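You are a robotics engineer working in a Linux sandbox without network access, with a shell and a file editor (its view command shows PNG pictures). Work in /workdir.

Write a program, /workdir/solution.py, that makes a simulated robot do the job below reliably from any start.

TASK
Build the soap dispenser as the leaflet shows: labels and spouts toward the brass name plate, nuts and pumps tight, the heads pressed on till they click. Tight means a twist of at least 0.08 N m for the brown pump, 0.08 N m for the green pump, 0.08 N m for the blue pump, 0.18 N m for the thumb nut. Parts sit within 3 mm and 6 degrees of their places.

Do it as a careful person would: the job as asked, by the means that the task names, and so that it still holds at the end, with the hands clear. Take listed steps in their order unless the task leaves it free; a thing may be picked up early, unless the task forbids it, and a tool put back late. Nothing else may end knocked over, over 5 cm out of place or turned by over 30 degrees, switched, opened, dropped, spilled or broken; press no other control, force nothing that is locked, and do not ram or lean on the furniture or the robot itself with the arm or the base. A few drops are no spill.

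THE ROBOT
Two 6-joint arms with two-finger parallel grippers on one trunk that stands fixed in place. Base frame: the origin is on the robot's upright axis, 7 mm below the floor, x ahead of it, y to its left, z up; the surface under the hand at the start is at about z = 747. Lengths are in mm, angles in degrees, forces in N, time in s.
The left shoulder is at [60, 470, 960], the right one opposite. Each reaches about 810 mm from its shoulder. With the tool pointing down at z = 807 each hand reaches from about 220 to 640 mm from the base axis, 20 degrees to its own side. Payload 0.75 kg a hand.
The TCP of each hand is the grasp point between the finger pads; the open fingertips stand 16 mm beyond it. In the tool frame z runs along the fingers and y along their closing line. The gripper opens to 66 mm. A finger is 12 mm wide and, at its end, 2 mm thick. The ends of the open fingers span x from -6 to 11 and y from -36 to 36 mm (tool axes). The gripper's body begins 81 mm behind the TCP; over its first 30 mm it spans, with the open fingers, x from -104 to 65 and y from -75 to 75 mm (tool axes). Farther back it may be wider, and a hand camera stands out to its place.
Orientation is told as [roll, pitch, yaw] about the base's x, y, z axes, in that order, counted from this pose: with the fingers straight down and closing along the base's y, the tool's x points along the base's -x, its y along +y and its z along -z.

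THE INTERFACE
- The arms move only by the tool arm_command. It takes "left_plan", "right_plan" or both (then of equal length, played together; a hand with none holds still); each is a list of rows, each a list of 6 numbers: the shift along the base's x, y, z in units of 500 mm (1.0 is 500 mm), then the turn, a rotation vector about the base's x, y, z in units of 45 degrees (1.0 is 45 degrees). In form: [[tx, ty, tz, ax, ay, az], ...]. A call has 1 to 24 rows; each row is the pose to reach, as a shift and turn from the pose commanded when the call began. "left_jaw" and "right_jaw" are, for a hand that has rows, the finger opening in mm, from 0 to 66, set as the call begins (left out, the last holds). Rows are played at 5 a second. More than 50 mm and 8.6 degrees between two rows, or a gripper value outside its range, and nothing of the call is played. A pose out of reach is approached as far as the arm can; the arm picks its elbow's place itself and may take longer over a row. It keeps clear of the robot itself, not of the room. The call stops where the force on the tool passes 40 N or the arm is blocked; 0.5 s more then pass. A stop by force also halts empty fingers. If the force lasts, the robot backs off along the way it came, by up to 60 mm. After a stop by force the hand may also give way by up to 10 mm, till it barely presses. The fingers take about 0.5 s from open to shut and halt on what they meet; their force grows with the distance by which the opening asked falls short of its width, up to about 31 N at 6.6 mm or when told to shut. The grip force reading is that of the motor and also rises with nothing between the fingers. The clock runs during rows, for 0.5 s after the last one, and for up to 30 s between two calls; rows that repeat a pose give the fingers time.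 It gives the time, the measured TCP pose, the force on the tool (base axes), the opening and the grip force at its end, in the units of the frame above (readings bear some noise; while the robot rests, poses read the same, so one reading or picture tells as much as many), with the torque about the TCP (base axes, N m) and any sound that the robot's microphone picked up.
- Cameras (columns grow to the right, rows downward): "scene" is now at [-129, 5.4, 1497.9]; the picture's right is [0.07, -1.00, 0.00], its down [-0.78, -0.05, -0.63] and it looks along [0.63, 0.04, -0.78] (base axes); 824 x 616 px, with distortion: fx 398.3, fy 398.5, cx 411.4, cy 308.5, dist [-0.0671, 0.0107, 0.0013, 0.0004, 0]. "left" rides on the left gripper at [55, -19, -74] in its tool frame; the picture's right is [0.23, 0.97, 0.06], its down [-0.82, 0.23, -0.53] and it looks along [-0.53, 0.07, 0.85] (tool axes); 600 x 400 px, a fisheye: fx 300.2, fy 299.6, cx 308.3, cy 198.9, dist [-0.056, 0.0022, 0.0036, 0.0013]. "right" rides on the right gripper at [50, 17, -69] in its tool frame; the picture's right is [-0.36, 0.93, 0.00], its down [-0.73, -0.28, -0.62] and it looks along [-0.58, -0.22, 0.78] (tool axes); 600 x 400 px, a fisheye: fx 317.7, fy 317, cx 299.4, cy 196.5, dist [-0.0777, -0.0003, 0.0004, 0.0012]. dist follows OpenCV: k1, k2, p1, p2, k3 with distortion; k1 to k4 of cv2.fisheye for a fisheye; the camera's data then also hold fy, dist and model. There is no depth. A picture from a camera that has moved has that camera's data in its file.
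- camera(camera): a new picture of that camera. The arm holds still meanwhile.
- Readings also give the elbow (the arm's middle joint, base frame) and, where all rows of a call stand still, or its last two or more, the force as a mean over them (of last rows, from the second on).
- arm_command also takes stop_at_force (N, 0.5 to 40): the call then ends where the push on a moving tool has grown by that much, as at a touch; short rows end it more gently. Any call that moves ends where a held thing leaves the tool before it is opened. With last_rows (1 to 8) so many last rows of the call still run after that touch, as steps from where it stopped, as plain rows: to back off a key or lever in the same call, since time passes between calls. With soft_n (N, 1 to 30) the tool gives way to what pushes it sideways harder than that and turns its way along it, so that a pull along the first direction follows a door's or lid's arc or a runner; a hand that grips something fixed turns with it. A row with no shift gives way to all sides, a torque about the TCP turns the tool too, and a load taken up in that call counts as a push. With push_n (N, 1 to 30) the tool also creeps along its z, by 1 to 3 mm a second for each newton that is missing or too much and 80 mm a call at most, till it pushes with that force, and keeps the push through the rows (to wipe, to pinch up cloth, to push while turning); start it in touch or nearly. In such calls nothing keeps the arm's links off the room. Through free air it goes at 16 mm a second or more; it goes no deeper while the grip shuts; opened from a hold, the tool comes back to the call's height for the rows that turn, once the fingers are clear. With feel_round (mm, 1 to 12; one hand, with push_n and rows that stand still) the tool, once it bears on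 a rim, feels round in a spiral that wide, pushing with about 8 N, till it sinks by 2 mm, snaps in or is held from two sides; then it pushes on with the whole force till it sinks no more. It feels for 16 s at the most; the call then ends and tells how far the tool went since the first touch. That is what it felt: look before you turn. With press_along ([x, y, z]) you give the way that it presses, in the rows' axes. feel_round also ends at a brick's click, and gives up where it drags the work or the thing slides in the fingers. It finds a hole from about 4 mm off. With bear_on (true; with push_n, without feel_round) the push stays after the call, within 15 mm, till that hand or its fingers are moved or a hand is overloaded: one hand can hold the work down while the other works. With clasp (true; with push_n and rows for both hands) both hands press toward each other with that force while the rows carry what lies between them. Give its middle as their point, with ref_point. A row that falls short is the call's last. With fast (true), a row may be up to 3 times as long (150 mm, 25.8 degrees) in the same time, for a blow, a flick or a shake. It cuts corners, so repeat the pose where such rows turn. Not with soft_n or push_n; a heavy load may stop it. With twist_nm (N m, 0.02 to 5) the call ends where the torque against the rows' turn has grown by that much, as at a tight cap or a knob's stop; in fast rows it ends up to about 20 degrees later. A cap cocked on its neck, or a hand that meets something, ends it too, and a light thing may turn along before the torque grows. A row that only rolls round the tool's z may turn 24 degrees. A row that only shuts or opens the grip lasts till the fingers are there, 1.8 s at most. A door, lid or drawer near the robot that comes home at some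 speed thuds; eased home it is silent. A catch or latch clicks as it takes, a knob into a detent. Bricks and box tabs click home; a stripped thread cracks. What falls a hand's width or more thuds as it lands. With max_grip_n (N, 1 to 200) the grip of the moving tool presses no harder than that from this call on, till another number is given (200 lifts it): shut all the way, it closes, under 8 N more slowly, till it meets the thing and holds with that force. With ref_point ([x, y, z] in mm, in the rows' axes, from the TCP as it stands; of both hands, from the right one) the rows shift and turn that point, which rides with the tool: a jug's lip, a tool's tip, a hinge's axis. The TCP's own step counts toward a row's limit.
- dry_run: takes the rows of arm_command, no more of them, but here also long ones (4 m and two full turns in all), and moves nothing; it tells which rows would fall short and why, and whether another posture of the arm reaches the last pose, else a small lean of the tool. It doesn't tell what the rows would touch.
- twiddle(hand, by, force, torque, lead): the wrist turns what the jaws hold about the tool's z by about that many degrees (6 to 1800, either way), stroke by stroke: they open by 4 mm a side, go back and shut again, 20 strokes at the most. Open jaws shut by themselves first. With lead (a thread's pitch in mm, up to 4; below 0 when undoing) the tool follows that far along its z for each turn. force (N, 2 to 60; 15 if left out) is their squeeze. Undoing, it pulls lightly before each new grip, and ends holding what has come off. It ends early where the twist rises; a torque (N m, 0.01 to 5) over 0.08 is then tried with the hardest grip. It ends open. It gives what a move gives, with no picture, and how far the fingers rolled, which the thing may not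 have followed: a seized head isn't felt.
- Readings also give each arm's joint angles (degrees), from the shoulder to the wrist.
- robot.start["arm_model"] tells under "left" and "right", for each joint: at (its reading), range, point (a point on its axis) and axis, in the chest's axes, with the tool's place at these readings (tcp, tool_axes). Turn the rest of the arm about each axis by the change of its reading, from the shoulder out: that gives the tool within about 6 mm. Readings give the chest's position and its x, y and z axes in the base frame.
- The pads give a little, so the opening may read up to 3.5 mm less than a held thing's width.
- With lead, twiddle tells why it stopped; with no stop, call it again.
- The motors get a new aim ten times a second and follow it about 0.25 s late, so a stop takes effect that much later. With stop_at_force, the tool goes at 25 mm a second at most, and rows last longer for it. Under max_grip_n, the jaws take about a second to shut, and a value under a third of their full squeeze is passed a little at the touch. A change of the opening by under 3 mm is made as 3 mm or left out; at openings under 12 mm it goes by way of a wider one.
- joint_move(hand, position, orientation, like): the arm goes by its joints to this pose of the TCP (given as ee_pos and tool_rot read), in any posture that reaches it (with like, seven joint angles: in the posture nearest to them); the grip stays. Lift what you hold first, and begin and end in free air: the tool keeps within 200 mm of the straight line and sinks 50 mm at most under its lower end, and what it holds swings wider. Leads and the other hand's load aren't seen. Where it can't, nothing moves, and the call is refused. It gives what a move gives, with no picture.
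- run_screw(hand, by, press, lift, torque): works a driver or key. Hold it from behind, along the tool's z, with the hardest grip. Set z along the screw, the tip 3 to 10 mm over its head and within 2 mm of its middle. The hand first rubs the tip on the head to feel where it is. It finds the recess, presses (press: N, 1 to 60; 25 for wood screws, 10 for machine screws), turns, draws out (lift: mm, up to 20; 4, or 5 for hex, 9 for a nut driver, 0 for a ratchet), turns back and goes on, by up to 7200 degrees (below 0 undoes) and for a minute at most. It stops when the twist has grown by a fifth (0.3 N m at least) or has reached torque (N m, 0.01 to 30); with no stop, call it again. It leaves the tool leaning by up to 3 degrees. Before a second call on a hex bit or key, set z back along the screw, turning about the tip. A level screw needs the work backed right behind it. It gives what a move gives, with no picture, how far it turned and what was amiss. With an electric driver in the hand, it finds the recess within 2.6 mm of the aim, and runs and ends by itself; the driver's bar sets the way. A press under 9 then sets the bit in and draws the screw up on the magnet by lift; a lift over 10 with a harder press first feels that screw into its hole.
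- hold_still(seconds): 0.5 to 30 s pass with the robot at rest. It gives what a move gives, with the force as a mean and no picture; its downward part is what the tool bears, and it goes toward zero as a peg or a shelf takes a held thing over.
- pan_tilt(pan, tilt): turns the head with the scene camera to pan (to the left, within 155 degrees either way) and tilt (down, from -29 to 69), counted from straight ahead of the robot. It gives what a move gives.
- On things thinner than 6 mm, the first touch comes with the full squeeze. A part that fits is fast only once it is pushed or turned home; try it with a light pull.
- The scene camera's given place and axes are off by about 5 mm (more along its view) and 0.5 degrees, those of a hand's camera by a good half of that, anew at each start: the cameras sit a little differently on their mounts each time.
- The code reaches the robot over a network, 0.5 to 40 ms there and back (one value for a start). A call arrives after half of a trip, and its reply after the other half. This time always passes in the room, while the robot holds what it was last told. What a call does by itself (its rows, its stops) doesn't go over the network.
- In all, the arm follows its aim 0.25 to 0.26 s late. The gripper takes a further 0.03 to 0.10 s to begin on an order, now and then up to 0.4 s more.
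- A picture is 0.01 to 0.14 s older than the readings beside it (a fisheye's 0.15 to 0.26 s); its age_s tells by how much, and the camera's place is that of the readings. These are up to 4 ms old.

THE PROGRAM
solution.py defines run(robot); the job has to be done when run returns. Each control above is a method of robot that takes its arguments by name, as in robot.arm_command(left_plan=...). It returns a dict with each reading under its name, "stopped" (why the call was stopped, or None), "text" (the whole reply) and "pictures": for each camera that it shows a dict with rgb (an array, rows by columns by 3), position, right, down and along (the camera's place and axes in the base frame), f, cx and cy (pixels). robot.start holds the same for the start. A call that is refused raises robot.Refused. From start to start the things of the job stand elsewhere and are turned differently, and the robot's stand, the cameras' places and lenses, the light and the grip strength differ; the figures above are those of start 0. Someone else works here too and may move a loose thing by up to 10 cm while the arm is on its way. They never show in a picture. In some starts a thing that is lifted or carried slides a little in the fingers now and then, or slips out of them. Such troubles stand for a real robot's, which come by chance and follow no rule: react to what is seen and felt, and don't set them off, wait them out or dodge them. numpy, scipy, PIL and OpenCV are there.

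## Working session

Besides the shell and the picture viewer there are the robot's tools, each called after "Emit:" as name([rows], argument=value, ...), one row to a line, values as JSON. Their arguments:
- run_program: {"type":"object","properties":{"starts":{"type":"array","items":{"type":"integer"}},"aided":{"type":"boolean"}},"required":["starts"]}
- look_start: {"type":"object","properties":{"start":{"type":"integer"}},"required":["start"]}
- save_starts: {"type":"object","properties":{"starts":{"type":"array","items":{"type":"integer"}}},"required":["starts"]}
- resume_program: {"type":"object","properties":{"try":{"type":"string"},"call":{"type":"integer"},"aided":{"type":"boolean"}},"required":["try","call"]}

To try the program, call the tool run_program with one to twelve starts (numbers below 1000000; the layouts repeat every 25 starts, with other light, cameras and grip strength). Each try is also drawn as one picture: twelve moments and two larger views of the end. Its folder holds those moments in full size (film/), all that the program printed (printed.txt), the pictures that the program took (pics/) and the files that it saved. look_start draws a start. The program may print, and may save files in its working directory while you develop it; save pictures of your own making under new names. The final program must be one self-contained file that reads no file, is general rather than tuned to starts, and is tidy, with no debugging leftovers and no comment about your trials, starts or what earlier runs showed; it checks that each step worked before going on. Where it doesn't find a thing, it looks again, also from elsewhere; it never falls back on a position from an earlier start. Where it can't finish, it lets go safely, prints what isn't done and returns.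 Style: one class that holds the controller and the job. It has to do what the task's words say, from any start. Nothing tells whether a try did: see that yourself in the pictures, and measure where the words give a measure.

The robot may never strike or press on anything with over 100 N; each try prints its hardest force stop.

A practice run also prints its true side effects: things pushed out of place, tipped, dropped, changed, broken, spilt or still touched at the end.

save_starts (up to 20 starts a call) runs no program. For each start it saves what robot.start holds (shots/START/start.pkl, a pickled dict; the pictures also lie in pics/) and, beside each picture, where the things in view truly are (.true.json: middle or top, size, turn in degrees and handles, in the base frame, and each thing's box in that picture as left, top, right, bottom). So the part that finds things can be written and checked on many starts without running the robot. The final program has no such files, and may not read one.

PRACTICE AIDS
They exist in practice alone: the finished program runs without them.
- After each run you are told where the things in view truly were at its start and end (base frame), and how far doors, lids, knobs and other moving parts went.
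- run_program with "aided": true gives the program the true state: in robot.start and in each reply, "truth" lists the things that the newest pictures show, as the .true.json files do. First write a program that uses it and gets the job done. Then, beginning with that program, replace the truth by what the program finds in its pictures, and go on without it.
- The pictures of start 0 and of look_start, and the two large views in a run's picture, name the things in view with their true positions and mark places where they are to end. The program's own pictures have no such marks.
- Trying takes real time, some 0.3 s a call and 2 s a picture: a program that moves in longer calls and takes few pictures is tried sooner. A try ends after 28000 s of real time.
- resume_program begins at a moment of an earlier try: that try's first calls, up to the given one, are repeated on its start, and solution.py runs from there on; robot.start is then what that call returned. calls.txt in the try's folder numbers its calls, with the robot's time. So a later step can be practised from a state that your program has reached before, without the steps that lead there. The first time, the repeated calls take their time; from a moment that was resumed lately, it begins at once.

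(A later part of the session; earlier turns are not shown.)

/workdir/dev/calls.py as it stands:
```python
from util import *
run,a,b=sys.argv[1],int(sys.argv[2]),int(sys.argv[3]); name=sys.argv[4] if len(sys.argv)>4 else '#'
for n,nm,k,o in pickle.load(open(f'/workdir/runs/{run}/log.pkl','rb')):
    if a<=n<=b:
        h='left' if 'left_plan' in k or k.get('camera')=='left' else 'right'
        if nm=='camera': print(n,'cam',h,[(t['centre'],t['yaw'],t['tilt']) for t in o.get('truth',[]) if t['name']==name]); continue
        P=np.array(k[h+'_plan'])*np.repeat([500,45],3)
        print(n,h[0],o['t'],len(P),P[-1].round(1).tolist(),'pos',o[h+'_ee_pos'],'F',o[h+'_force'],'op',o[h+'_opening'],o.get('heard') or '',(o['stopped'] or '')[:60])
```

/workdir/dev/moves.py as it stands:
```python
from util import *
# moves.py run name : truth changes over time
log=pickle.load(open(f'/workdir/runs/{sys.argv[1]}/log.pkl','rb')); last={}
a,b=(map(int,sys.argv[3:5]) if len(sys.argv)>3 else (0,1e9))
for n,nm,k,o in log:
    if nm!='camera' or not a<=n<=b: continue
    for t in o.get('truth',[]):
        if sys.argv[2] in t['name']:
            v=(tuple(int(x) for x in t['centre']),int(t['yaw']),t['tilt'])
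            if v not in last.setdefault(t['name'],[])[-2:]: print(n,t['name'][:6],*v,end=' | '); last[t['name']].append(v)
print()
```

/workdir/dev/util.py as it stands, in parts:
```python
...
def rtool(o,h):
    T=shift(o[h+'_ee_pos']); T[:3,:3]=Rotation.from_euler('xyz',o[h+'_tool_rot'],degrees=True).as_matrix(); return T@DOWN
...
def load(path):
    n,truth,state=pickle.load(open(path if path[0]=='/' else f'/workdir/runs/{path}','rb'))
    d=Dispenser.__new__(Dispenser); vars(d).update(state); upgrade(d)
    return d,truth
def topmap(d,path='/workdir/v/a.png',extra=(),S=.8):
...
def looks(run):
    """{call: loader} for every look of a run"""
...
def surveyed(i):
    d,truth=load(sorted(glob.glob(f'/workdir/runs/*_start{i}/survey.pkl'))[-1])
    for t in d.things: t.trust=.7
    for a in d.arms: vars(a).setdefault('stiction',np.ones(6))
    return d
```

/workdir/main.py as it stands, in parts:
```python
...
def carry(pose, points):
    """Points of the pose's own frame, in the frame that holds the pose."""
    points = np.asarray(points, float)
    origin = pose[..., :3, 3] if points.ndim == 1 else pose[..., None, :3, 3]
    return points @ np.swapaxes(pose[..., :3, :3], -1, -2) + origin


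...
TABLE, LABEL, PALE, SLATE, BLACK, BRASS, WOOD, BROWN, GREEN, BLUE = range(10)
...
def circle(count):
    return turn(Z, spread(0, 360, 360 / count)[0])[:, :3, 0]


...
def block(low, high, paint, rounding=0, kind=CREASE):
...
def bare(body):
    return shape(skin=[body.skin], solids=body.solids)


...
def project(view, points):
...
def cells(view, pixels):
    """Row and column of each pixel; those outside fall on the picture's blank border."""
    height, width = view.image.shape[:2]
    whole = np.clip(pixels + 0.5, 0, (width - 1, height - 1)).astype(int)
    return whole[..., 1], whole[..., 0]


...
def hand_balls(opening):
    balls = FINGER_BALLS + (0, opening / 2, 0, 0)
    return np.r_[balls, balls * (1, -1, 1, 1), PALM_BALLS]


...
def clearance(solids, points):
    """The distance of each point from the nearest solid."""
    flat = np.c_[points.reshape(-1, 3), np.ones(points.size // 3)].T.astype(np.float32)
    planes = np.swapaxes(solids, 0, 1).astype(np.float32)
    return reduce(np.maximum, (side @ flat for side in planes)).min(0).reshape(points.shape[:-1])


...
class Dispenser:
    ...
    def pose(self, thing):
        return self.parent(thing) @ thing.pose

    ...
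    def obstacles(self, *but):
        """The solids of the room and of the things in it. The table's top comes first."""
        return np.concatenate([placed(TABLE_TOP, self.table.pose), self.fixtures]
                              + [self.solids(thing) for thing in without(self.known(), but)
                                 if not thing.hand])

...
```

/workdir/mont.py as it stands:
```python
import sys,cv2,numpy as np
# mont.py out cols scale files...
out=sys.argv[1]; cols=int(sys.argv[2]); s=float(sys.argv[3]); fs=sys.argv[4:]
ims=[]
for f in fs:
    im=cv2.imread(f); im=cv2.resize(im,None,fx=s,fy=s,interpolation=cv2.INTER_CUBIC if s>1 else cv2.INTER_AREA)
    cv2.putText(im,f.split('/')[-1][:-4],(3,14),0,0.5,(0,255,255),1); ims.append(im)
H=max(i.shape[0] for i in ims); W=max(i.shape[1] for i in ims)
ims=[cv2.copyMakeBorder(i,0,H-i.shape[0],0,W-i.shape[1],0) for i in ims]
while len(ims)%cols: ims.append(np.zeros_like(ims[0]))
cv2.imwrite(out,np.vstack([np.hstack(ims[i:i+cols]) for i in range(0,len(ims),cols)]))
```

```bash
cd /workdir && ./lg 036_start17 380 440 | cut -c1-200 | head -70; python dev/moves.py 036_start17 'thumb nut' 380 400 | head -20; ls runs/036_start17/*.pkl; python -c "
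import sys; sys.path.insert(0,'dev')
from util import *
d,t=load('036_start17/2N.pkl'); topmap(d,'/workdir/v/a.png',S=.7)"
```

```text
[381] left base:69 bar:83 rB:81 gB:75 bB:77 rH:69 1N:72
[381] seated first nut [0.11 0.56 1.19 0.47 1.91 4.7 ] 71 79
[381] truly [-0.05 -0.24 0.43 0. -0. ]
[381] BEGIN second nut t 630.6
[381] checkpoint 2N
[381] move second nut right 4.3 [ 335. -120. 736.15] 26 18.0 [ 0. 0. 70.]
[386] right rP:74 2N:75
Trouble: something has come in the way to the second nut
[386] TROUBLE grasp < pick < relay < set_aside < fetch < mount < install
[386] checkpoint trouble386
[389] right rP:75 2N:74
[389] move second nut right 3.4 [365. -75. 736.05] 26 18.1 [ 0. 0. 70.]
[391] right rP:78 2N:74
[393] seek second nut [ 191. -226. 736.] [70 39 54 4 0]
[393] right rP:39 2N:?0
Trouble: the second nut isn't where it was
[393] TROUBLE confirm < grasp < pick < relay < set_aside < fetch < mount < install
[393] checkpoint trouble393
[397] seek second nut [ 182. -262. 736.] [68 79 55 33 0]
[397] right rP:75 rH:59 2N:?0
[399] seek second nut [ 183. -261. 736.] [70 76 51 29 0]
[399] right st:69 rP:81 gP:58 bP:79 bH:49 2N:?0
[401] seek second nut [ 184. -261. 736.] [71 63 50 27 0]
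[401] right lf:90 base:74 bar:63 rB:84 gB:79 bB:86 rP:75 gP:68 rH:71 bH:66 1N:79 2N:?0
[404] scene lf:85 base:67 st:60 bar:78 rB:81 gB:82 bB:77 rP:70 gP:72 bP:68 rH:71 gH:75 bH:72 1N:65 2N:?0
[406] seek second nut [ 183. -259. 736.] [79 59 58 27 0]
[406] seek second nut [ 191. -262. 749.] [61 66 43 35 90]
[406] seek second nut [ 176. -260. 749.] [68 81 48 31 90]
[406] seek second nut [ 191. -262. 749.] [59 66 42 33 90]
[406] seek second nut [ 190. -261. 749.] [61 66 43 35 90]
[406] seek second nut [ 176. -259. 749.] [60 80 43 31 90]
[406] right st:57 rP:79 gP:68 bP:5 rH:77 bH:69 2N:?0
[408] right st:70 gP:70 gH:77 2N:?0
[411] right lf:85 base:40 st:62 bP:51 rH:80 2N:?0
[413] right lf:89 base:64 bar:88 rB:81 gB:83 bB:85 bP:87 1N:70 2N:?0
[416] right st:66 gH:59 2N:?0
[418] scene lf:85 base:66 st:62 bar:77 rB:84 gB:82 bB:79 rP:71 gP:73 bP:67 rH:72 gH:73 bH:71 1N:69 2N:?0
[421] right lf:27 st:54 2N:?0
[424] right st:76 gH:69 2N:?0
[427] right base:80 bar:81 rB:85 gB:70 bB:82 1N:78 2N:?0
[430] seek second nut [ 182. -260. 736.] [54 84 37 37 0]
[430] seek second nut [ 182. -260. 749.] [56 97 37 18 90]
[430] seek second nut [ 180. -262. 749.] [56 96 37 25 90]
[430] seek second nut [ 188. -272. 749.] [57 96 37 22 90]
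[430] seek second nut [ 188. -272. 749.] [56 95 37 25 90]
[430] seek second nut [ 180. -260. 749.] [57 96 37 20 90]
[430] seek second nut [ 185. -260. 744.] [61 91 38 22 43]
[430] seek second nut [ 196. -284. 766.] [ 59 99 36 1 120]
[430] seek second nut [ 195. -286. 767.] [59 99 38 0 40]
[430] seek second nut [ 194. -286. 770.] [56 99 35 0 60]
[430] seek second nut [ 197. -289. 772.] [58 99 38 0 54]
[430] seek second nut [ 187. -266. 748.] [61 99 39 14 40]
[430] right st:80 gP:72 gH:70 bH:67 2N:59
[432] seek second nut [ 182. -259. 736.] [53 80 39 29 0]
[432] seek second nut [ 192. -255. 749.] [56 93 39 18 90]
[432] seek second nut [ 192. -255. 749.] [54 94 38 20 90]
[432] seek second nut [ 179. -260. 749.] [63 99 45 10 90]
[432] seek second nut [ 192. -255. 749.] [57 94 41 18 90]
[432] seek second nut [ 179. -260. 749.] [63 99 45 10 90]
[432] seek second nut [ 181. -262. 734.] [59 65 38 41 10]
[432] seek second nut [ 181. -259. 746.] [53 99 35 11 47]
[432] seek second nut [ 190. -256. 753.] [ 55 99 34 22 130]
[432] seek second nut [ 188. -256. 756.] [ 61 91 39 17 160]
[432] seek second nut [ 195. -253. 762.] [ 58 99 39 6 129]
[432] seek second nut [ 186. -258. 747.] [60 99 41 11 18]
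[432] right bH:68 2N:47
[435] scene lf:85 base:65 st:62 bar:78 rB:83 gB:83 bB:79 rP:71 gP:72 bP:67 rH:72 gH:72 bH:72 1N:68
[437] jump second nut [ 25.74 -15.23 31.68 -26.87 -17.58 -7.9 -6.87]
[437] seek second nut [ 178. -260. 749.] [61 95 42 8 90]
[437] seek second nut [ 194. -260. 749.] [43 95 30 10 90]
381 thumb  (393, 57, 861) 147 0 | 386 thumb  (205, -163, 747) 162 0 | 393 thumb  (186, -242, 747) 175 0 | 393 thumb  (393, 57, 861) 147 0 | 397 thumb  (182, -259, 747) 173 0 | 
runs/036_start17/1N.pkl
runs/036_start17/2N.pkl
runs/036_start17/bB.pkl
runs/036_start17/bar.pkl
runs/036_start17/gB.pkl
runs/036_start17/log.pkl
runs/036_start17/looks.pkl
runs/036_start17/rB.pkl
runs/036_start17/start.pkl
runs/036_start17/trouble293.pkl
runs/036_start17/trouble386.pkl
runs/036_start17/trouble393.pkl
runs/036_start17/trouble495.pkl
runs/036_start17/trouble530.pkl
runs/036_start17/trouble571.pkl
runs/036_start17/trouble592.pkl
runs/036_start17/trouble611.pkl
runs/036_start17/trouble634.pkl
runs/036_start17/trouble653.pkl
```

View /workdir/v/a.png

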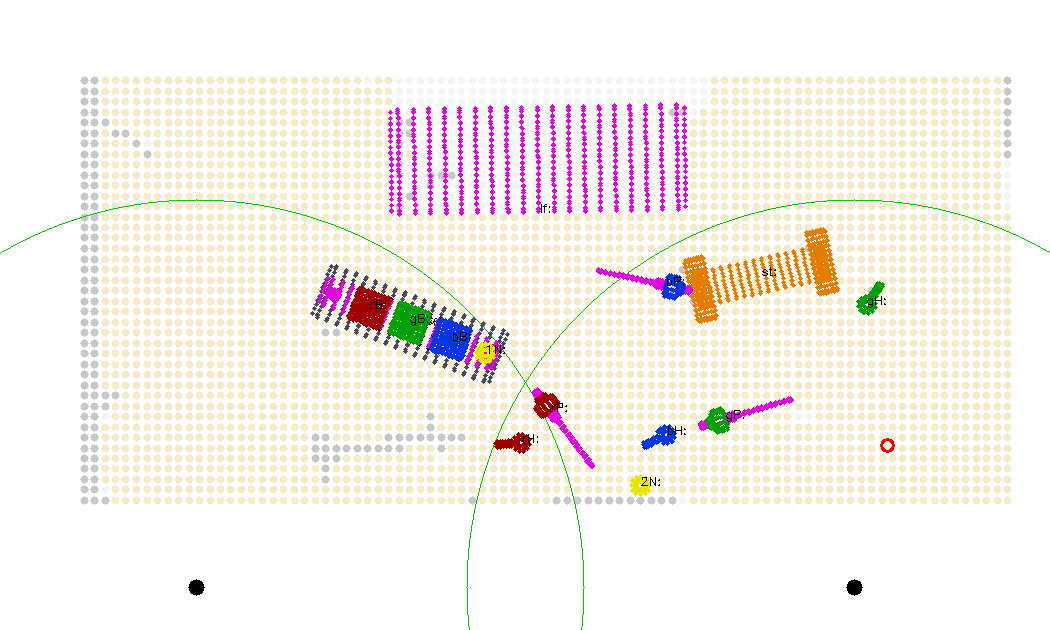

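```bash
cd /workdir && python mont.py v/a.png 2 0.7 runs/036_start17/o/{0386,0397,0406,0404}.jpg
```

```text
(no output)
```

View /workdir/v/a.png

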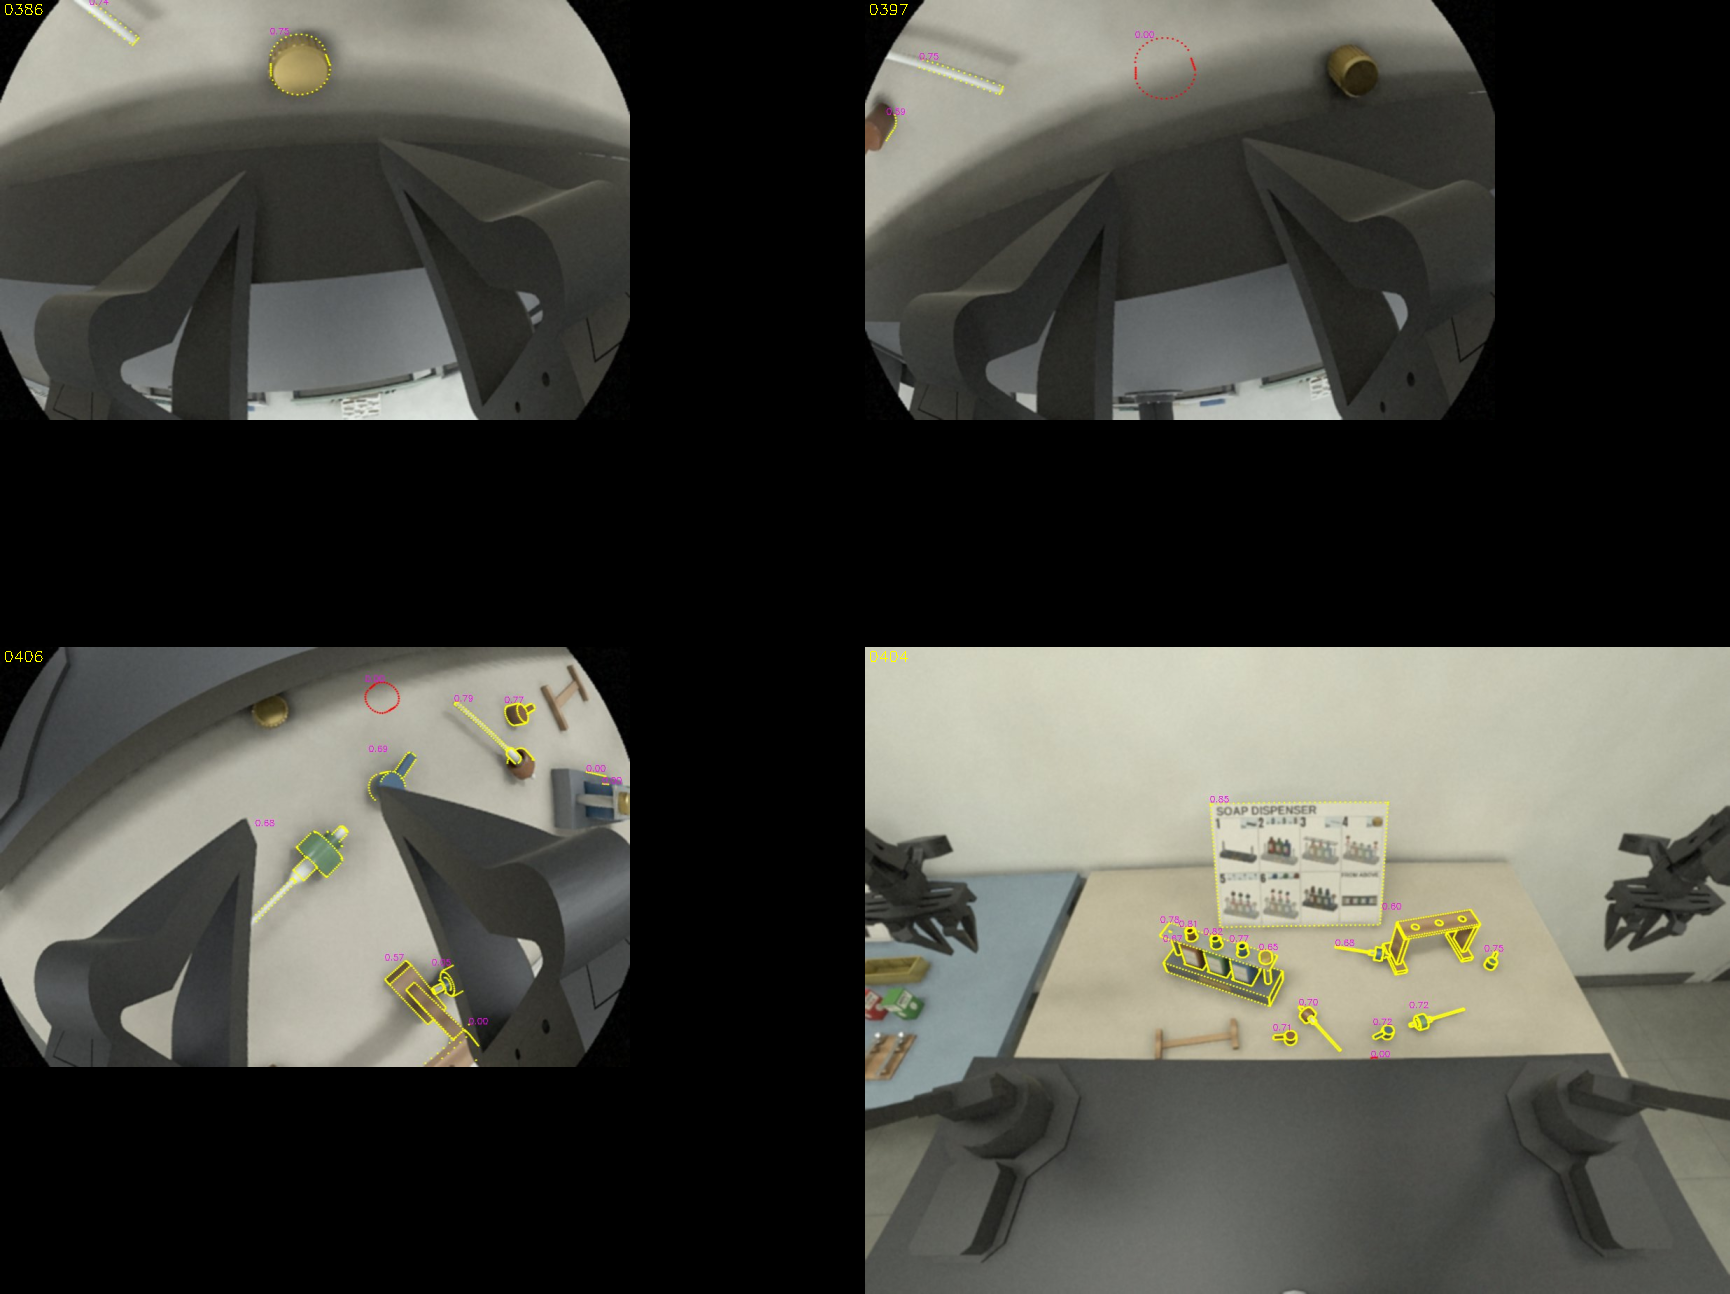

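```bash
cd /workdir && cat > dev/t31.py <<'E'
from util import *
L=looks('036_start17'); ims=[]
for n in (386,397,406,404):
    v=L[n](); im=cv2.resize((255*(v.image[...,::-1]/255)**.6).astype(np.uint8),None,fx=1.5,fy=1.5)
    for (x,z),c in [((178,833),(0,0,255)),((178,740),(0,255,0)),((160,833),(255,0,0)),((160,740),(0,255,255))]:
        P=np.c_[np.full(100,x),np.linspace(-600,600,100),np.full(100,z)]
        for p in project(v,P): cv2.circle(im,tuple((p*1.5).clip(-999,9999).astype(int)),1,c,-1)
    cv2.imwrite(f'/tmp/{n}.png',im); print(v.pose[:3,3])
E
cd dev && python t31.py && cd .. && python mont.py v/a.png 2 0.7 /tmp/{386,397,406,404}.png
```

```text
[ 274.46 -154.64  877.05]
[ 275.04 -177.16  875.58]
[ 243.12 -313.12  988.98]
[-132.05   -0.06 1506.09]
```

View /workdir/v/a.png

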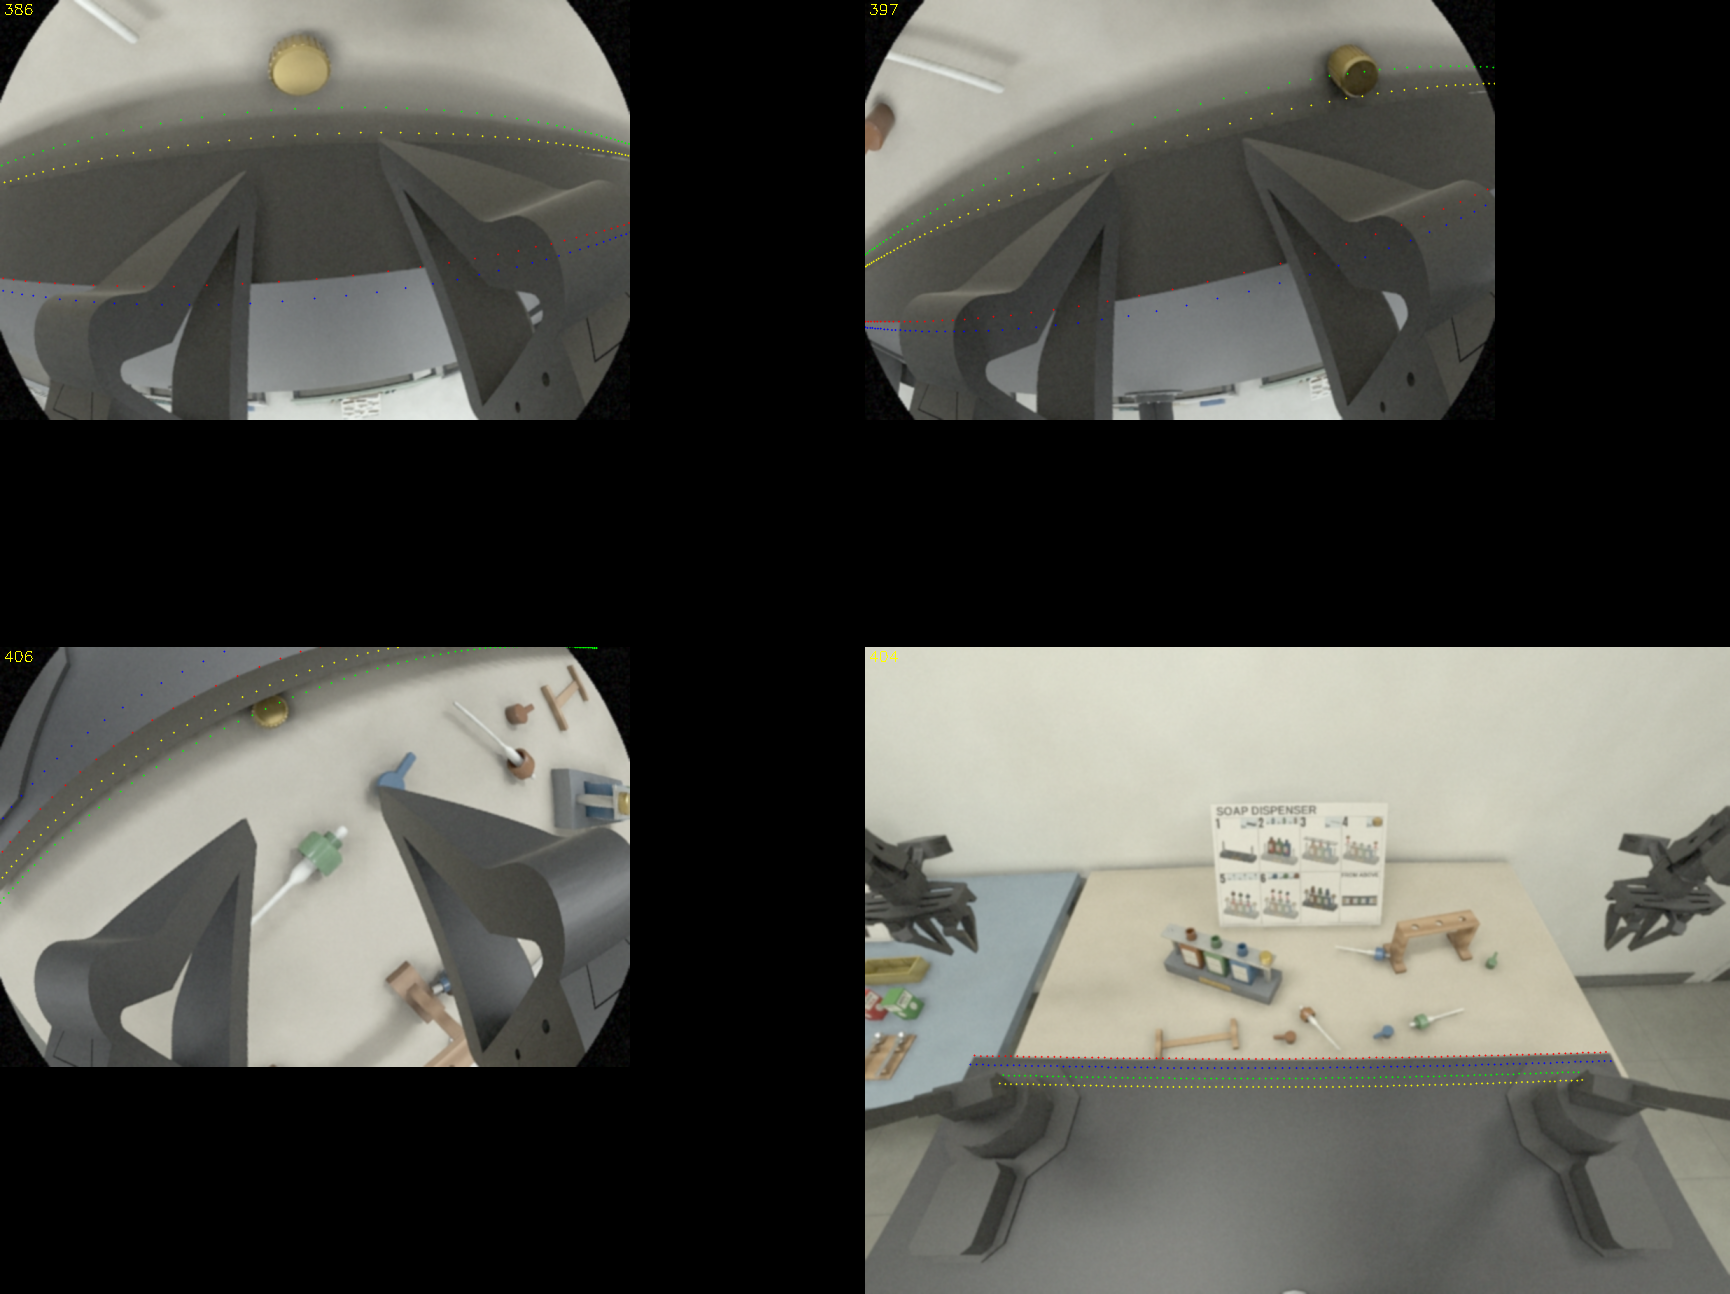

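```bash
cd /workdir && ./sm 036 | sed -n '/start18/,/start19/p'; ./lg 036_start18 165 190 | cut -c1-200; python dev/calls.py 036_start18 172 182 'brown pump head' | cut -c1-220; ./lq 036_start18 880 2000 | tail -50
```

```text
== 036_start18 [1048] VERDICT 11 done worst [1.92 1.65]  0
 1 [178] the right arm was stopped: stopped in row 4 (right hand): the force on the tool passed its limit at 46 N (the readings are from after the stop) | swing<glide<set
 1 [188] the brown head isn't where it was | confirm<grasp<pick<relay<set_aside<clear_way<place_base
 1 [906] the right arm was stopped: None | swing<glide<settle<grasp<pick<fetch<mount<install
== 036_start19 [1006] VERDICT 12 done worst [2.5 3.02] bar:[-2.04 -1.36 -0.51 0. 0.02] 0
[168] right lf:82 base:65 bar:87 rB:41 rH:16 gH:65
[176] right lf:84 base:59 rB:49 rH:35
[178] arm_command stopped: stopped in row 4 (right hand): the force on the tool passed its limit at 46 N (the readings are from after the stop)
Trouble: the right arm was stopped: stopped in row 4 (right hand): the force on the tool passed its limit at 46 N (the readings are from after the stop)
[178] TROUBLE swing < glide < settle < grasp < pick < relay < set_aside < clear_way < place_base
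[178] checkpoint trouble178
[182] jump brown head [60.17 3.04 -5.93 0.64 0.54 -0.78 1.17]
[182] right lf:84 base:68 bar:85 rB:39 rH:54 gH:60
[182] site 116.0 [0. 0. 0.] 1.1 564.0
[182] move brown head right 5.5 [ 545. -180. 739.02] 25 8.7 [-40.28 57.25 60. ]
[185] right base:65 bar:70 rB:59 gH:69
[188] right base:61 rH:?20
Trouble: the brown head isn't where it was
[188] TROUBLE confirm < grasp < pick < relay < set_aside < clear_way < place_base
[188] checkpoint trouble188
172 r 302.6 2 [2.3, 1.2, 1.3, 0.3, -0.2, -0.3] pos [297.6, -132.5, 775.7] F [-2.4, 0.5, -4.1] op 39.1  
173 r 303.5 2 [2.2, 0.9, 1.1, 0.2, -0.3, 0.1] pos [297.1, -130.4, 776.7] F [-4.1, 1.4, -2.8] op 39.1  
174 r 304.5 2 [2.6, -1.2, 0.3, -0.1, -0.3, 0.3] pos [297.5, -131.4, 776.7] F [-7.4, -3.6, -4.3] op 39.2  
175 r 305.4 2 [2.2, -0.3, 0.5, 0.1, -0.2, 0.1] pos [298.3, -129.8, 777.9] F [-7.0, -1.4, -2.3] op 39.2  
176 cam right [([319.0, -146.0, 753.0], 123.0, 4)]
177 r 307.5 5 [7.3, -26.6, -26.2, -1.4, 1.0, 0.1] pos [300.6, -133.1, 775.0] F [-10.9, 3.7, 24.5] op 38.8  
178 r 308.7 4 [8.6, -18.0, -10.7, -1.4, 0.8, -1.4] pos [300.1, -133.3, 774.9] F [-0.3, -0.7, -0.3] op 38.6  stopped in row 4 (right hand): the force on the tool passed 
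179 r 310.1 4 [3.6, 4.9, 8.0, 1.1, -0.8, -0.0] pos [300.5, -133.4, 774.9] F [-0.6, 0.1, -3.8] op 38.6  
180 r 311.2 3 [0.0, 0.0, 0.0, 0.0, 0.0, 0.0] pos [300.5, -133.4, 774.9] F [-0.4, 0.4, -4.8] op 38.6  
181 r 313.2 7 [-19.3, 51.2, 57.0, 1.1, -0.7, 0.4] pos [284.1, -80.7, 829.7] F [0.9, 0.0, -5.0] op 38.6  
182 cam right [([318.0, -145.0, 752.0], 129.0, 0)]
[965] truly [-2.32 -0.95 9.99 2. 0.31]
[967] line [ 0.14 0.68 -0.81] [ 0.17 -0. -0.05]
[967] truly [-1.17 -1.27 10. 2. -0.69]
[969] line [-0.59 -0.82 -1.19] [-0.39 0.07 0.01]
[969] truly [ 0.72 -1.95 10. 1. -0.66]
[971] line [ 0.39 0.59 -1.47] [ 0.07 -0.12 -0.07]
[971] truly [-0.86 -0.36 9. 2. -0.66]
[973] line [-0.38 0.12 -2.09] [-0.05 0.09 -0. ]
[973] truly [-0.23 -1.63 9. 2. -0.65]
[975] push 12 [-1.1, -0.4, 6.1] [371.25 -90.91 908.51]
[976] push 16 [-0.2, 1.0, 12.5] [371.12 -90.91 907.05]
[977] push 20 [3.4, 3.8, 17.6] [371.19 -90.83 906.67]
[978] push 24 [0.5, -0.1, 17.7] [371.17 -91.25 906.38]
[980] sunk [-0.34 -0.37 4.96 -0.18 -0.05 0.15] [-3.5, -5.6, -2.4]
[980] truly [-0.43 -1.62 5. 2. 0.36]
[999] push 12 [-0.4, -0.2, 7.4] [369.63 -95.58 925.17]
[1000] push 16 [0.5, -0.2, 12.8] [369.31 -95.7 925.1 ]
[1001] push 20 [3.5, 5.5, 17.8] [369.29 -95.73 925.04]
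[1002] push 24 [2.8, 3.6, 20.0] [369.17 -95.95 925.07]
[1003] heard: snap
[1003] push 28 [4.2, 4.8, 20.7] [368.13 -96.38 921.07]
[1007] seated green head [-0.12 -0.14 0.47 0.13 -0.85 -0.03] 59 70
[1007] truly [-0.42 -1.6 1. 1. 0.37]
[1007] BEGIN blue head t 1532.7
[1007] move blue head right 1.1 [ 385.86 -155.16 885.54] 25 9.0 [ 0. 0. 70.]
[1014] gripped blue head 23.7 [-0.15 0.13 0.09 -0.23 0.19 0.26]
[1022] line [ 0.8 0.72 20.5 ] [-0.05 0.01 -0.05]
[1022] truly [-1.13 -1.32 32.12 0. 0.31]
[1024] line [-0.28 -0.02 8.6 ] [0.02 0.43 0.13]
[1024] truly [-0.47 -2.48 20.12 1. 0.37]
[1026] line [0.57 0.73 2.29] [0.07 0.42 0.18]
[1026] truly [-1.09 -1.15 14.12 1. 0.4 ]
[1028] line [-0.7 -1.25 0. ] [-0.3 0.52 0.07]
[1028] truly [ 0.5 -2.71 12.12 1. 0.42]
[1030] line [0.82 0.55 0.45] [-0.04 -0.07 -0. ]
[1030] truly [-1.08 -1.1 12.12 0. 0.44]
[1032] line [-0.71 -0.85 -1.51] [-0.33 0.24 0.01]
[1032] truly [-0.44 -2.33 10.12 0. 0.46]
[1034] line [-0.23 -0.37 -1.44] [-0.2 0.1 -0. ]
[1034] truly [-0.44 -2.31 10.11 0. 0.47]
[1036] push 12 [0.5, 0.6, 10.1] [ 387.07 -154.03 911.46]
[1037] push 16 [-0.2, -0.1, 12.7] [ 386.15 -154.74 910.17]
[1038] push 20 [0.0, 0.4, 15.0] [ 386.13 -154.86 909.87]
[1039] heard: snap
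[1039] push 24 [4.7, 4.1, 15.0] [ 386.39 -154.77 905.95]
[1043] seated blue head [ 0.21 -0.1 0.16 -0.41 0.18 0.64] 67 75
[1043] truly [-0.1 -1.46 1.12 1. 0.36]
Not done: green pump
[1048] VERDICT 11 done worst [1.92 1.65] 
calls 1048 real 2048 sim 1589.0 cpu 245
```

```bash
cd /workdir && ./lg 036_start18 140 168 | cut -c1-200; ./pt 036_start18 'green pump' | tail -12; python dev/calls.py 036_start18 900 908 | cut -c1-250;  python mont.py v/a.png 2 0.7 $(ls runs/036_start18/o/01{6,7,8}?.jpg | tail -6)
```

```text
[142] left lf:73 base:72 gB:66 bB:10
[144] gripped base 13.7 [-1.23 -0.76 -1.26 0.12 -0.37 -0.23]
[150] left lf:79 base:77 bar:87 gB:77 rH:64
[150] site -116.0 [-15. -30. 0.] 2.8 600.2
[150] move base left 0.8 [380.44 -89.54 739.11] 14 0.2 [ 0. 0. 70.]
[152] left lf:88 base:73 rB:76 gB:65 bB:77 rH:77 gH:68
[155] left lf:86 base:72 gB:62 bB:67 gH:61
[157] gripped base 13.6 [-0.12 0.12 -1.68 -0. -0.23 0.1 ]
[163] jump brown head [32.86 -4.4 -2.13 0.07 -0.28 -0.47 0.3 ]
[163] left lf:82 base:70 bar:84 rB:71 gB:75 bB:77 rH:79 gH:67
[163] site -116.0 [0. 0. 0.] 1.1 563.6
[163] move brown head right 5.0 [ 545. -195. 739.17] 25 0.5 [-29.86 63.31 60. ]
[168] right lf:82 base:65 bar:87 rB:41 rH:16 gH:65
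[718] sunk [-0.3 0.2 6.83 0.01 0.66 0.1 ] [-1.0, -1.3, 5.2]
[718] truly [-0.18 -0.39 7. 1. 0. ]
[724] jump green bottle [121.61 0.51 -1.4 -0.41 2.6 1.2 -0.57]
[736] stroke 6.0 157.9 False [-3.19 6.46 7.44 0.16 0.17 -3.31] 30.9
[742] stroke 5.0 157.6 False [-3.13 5.96 5.05 0.17 0.07 -5.37] 30.2
[749] arm_command stopped: stopped in row 8 (right hand): the torque grew by the amount asked
[749] stroke 2.1 -65.9 True [-2.88 6. 2.1 0.12 0.02 -5.64] 30.7
[753] twists [ -1 99 148 318] -62.2
[756] seated green pump [-1.8 5.77 1.98 0.17 0.02 -5.55] 72 75
[756] truly [-0.18 -0.38 1. 0. 0. ]
[758] seated green pump [-0.88 4.24 1.34 0.13 0.04 -5.54] 69 75
[758] truly [-0.18 -0.38 1. 0. -0. ]
900 r 1395.7 11 [-27.5, 14.4, -130.8, 3.4, -6.2, 34.5] pos [236.0, -78.7, 844.1] F [-2.7, -6.3, 1.6] op 39.1  
901 cam right []
902 r 1397.8 5 [3.9, 9.4, -59.7, -0.2, -0.8, -0.2] pos [240.2, -69.7, 784.5] F [-2.1, -5.6, 2.7] op 39.1  
903 cam right []
904 r 1399.5 4 [2.4, 5.4, -23.4, 0.0, 0.1, -0.1] pos [242.6, -64.6, 763.7] F [-2.3, -6.4, 6.1] op 39.1  
905 r 1400.4 2 [1.3, -1.9, -2.5, -0.4, 0.4, -0.5] pos [242.4, -62.8, 763.6] F [-2.3, -6.4, 4.4] op 39.1  
906 r 1401.1 2 [-1.5, -6.1, -4.4, -0.9, 0.3, -0.1] pos [242.4, -62.8, 763.6] F [-2.8, -6.8, 3.8] op 39.1  
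907 r 1402.6 4 [0.0, 0.0, 0.0, 0.0, 0.0, 0.0] pos [242.4, -62.8, 763.6] F [-1.5, -5.4, 4.8] op 39.1  
908 r 1403.7 3 [0.0, 0.0, 0.0, 0.0, 0.0, 0.0] pos [242.4, -62.8, 763.6] F [-3.1, -6.1, 5.0] op 39.1  
```

View /workdir/v/a.png

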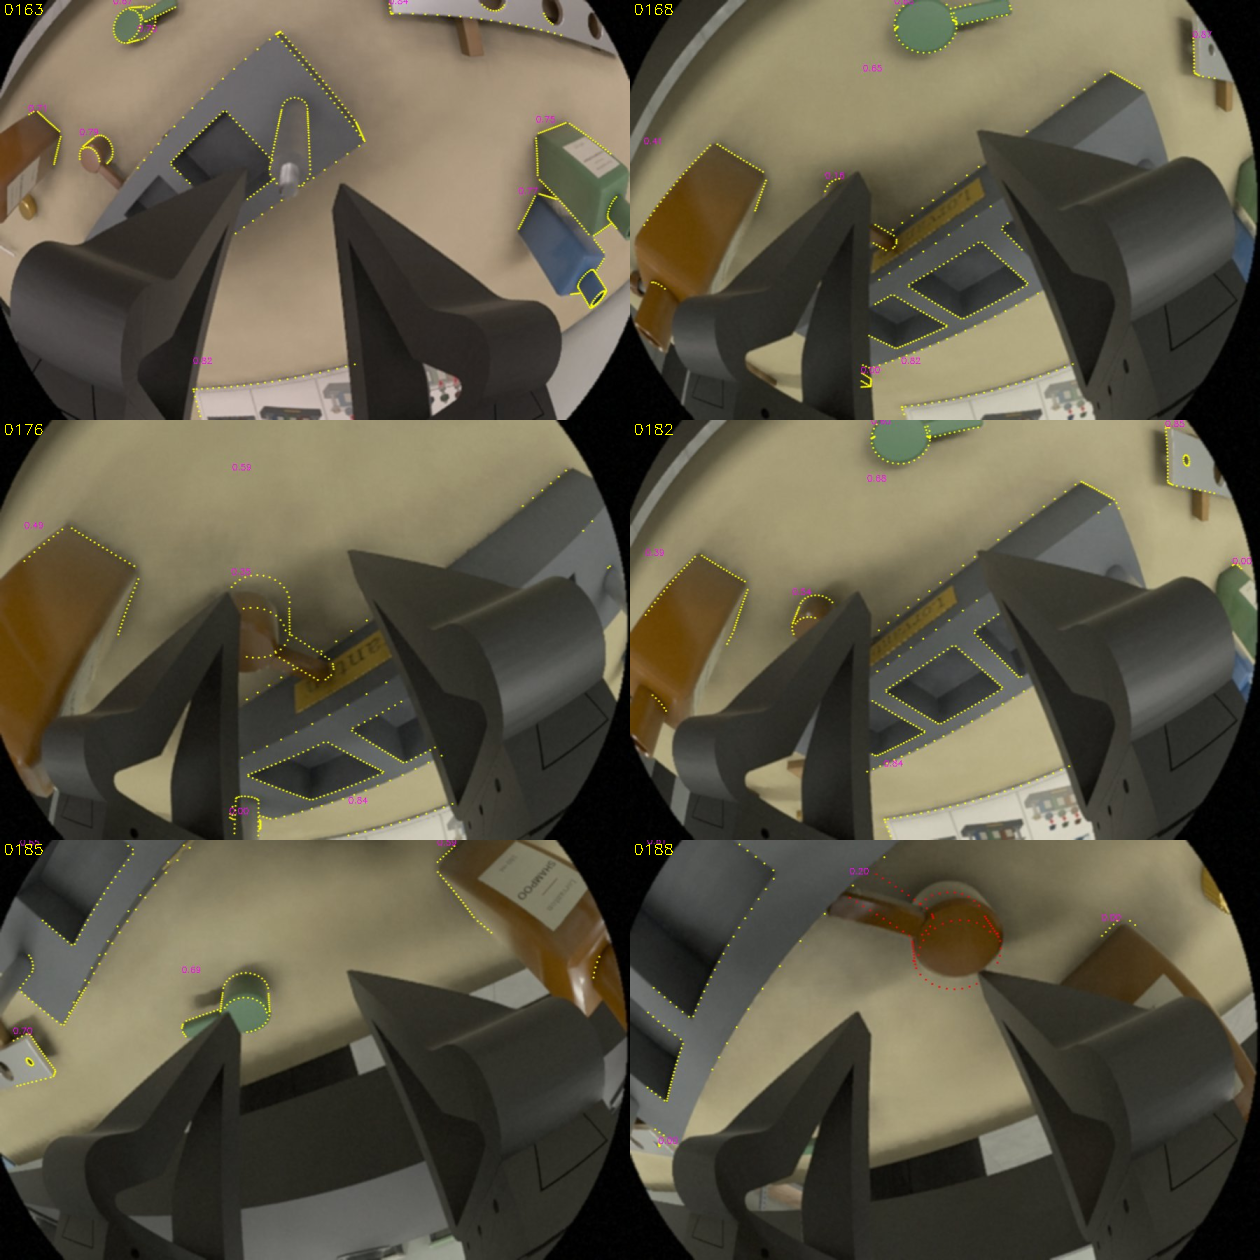

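```bash
cd /workdir && cat > dev/t32.py <<'E'
from util import *
import re
d=surveyed(0)
for r in sorted(glob.glob('/workdir/runs/03[0-9]_start*/log.pkl')):
    log=pickle.load(open(r,'rb')); mn=(99,)
    for n,nm,k,o in log:
        if nm!='arm_command': continue
        h='left' if 'left_plan' in k else 'right'; T=rtool(o,h); B=hand_balls(o[h+'_opening'])
        deck=block((-400,-620,765),(178,620,833),BLACK).solids
        c=clearance(deck,carry(T,B[:,:3]))-B[:,3]
        if 'out of reach' in o['text']:
            print(r[14:-8],n,h,T[:3,3],round(c.min(),1),B[c.argmin()],np.array(o[h+'_joint angles']),[l for l in o['text'].split('\n') if 'reach' in l][0][:200])
        else: mn=min(mn,(round(c.min(),1),n,tuple(B[c.argmin()])))
    if mn[0]<15: print('   min',r[14:-8],mn)
E
cd dev && python t32.py | sed 's/np.float64//g' | cut -c1-330 | head -50
```

```text
   min 034_start11 ((3.9), 266, ((-98.0), (-9.0), (-114.0), (31.0)))
   min 034_start14 ((12.5), 396, ((-55.0), (-9.0), (-114.0), (31.0)))
   min 034_start20 ((6.4), 794, ((-98.0), (-9.0), (-114.0), (31.0)))
   min 034_start3 ((5.8), 404, ((52.0), (-18.0), (-80.0), (22.0)))
035_start0 676 left [350.5 117.7 890. ] 116.2 [ 52. -18. -80.  22.] [50.  25.3  0.  87.4  1.3 67.9 60.2] left hand out of reach, approached as far as the arm can: row 1 (row 1: the arm can't take that pose from this posture; short by 0.0 mm and 3.0 degrees)
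   min 035_start10 ((5.6), 364, ((52.0), (-18.0), (-80.0), (22.0)))
   min 035_start11 ((-2.6), 263, ((-15.0), (-60.0), (-96.0), (21.0)))
   min 035_start4 ((1.7), 412, ((-12.0), (-39.15), (-40.0), (16.0)))
   min 035_start6 ((8.0), 78, ((-15.0), (60.0), (-96.0), (21.0)))
   min 035_start8 ((1.2), 476, ((52.0), (-18.0), (-80.0), (22.0)))
   min 035_start9 ((9.7), 58, ((52.0), (-18.0), (-80.0), (22.0)))
   min 036_start13 ((14.8), 1035, ((-98.0), (-9.0), (-114.0), (31.0)))
   min 036_start14 ((11.6), 808, ((-98.0), (-9.0), (-114.0), (31.0)))
   min 036_start17 ((7.3), 385, ((-7.3999999999999995), (-31.07), (-20.0), (8.74)))
036_start18 906 right [242.4 -62.8 763.6] 3.7 [  6.  40. -96.  21.] [ 64.9  32.5   0.  104.8   3.9  33.9 -13.5] right hand out of reach, approached as far as the arm can: row 1 (row 1: the arm would meet the robot's body; short by 8.0 mm and 1.0 degrees)
   min 036_start18 ((0.4), 610, ((6.0), (60.0), (-96.0), (21.0)))
   min 036_start20 ((9.3), 216, ((-12.0), (-49.0), (-40.0), (16.0)))
   min 036_start23 ((6.9), 746, ((0.0), (0.0), (-165.0), (46.0)))
```

```bash
cd /workdir && cat > dev/t33.py <<'E'
from util import *
ims=[]
for i in range(24):
    r=glob.glob(f'/workdir/runs/03[56]_start{i}')[0]; f=r+'/rB.pkl'
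    if not os.path.exists(f): f=sorted(glob.glob(r+'/trouble*.pkl'))[0]
    d,_=load(f); ny=len(set(d.cells[:,1]))
    B=d.bare.reshape(-1,ny)
    cover=(clearance(d.obstacles()[1:],carry(d.table.pose,d.cells+5*Z))<25).reshape(-1,ny)
    M=np.float32((B<=.3)&~cover)
    G=cv2.GaussianBlur(M,(0,0),3)
    im=np.dstack([255*(1-M)]*3); im[...,1]*=1-np.clip(G/.15,0,1)*.8; im[...,0]*=1-np.clip(G/.15,0,1)*.8; im[cover]=(200,120,0)
    im=cv2.resize(im[::-1,::-1].astype(np.uint8),None,fx=4,fy=4,interpolation=0); cv2.putText(im,str(i),(170,20),0,.6,(0,160,0),2); im[:2]=0; im[:,:2]=0
    ims.append(im)
cv2.imwrite('/workdir/v/a.png',np.vstack([np.hstack(ims[i:i+4]) for i in range(0,24,4)]))
E
cd dev && python t33.py; cd ..; python mont.py v/b.png 3 0.6 shots/{3,20,22}/pics/000_scene.png
```

```text
(no output)
```

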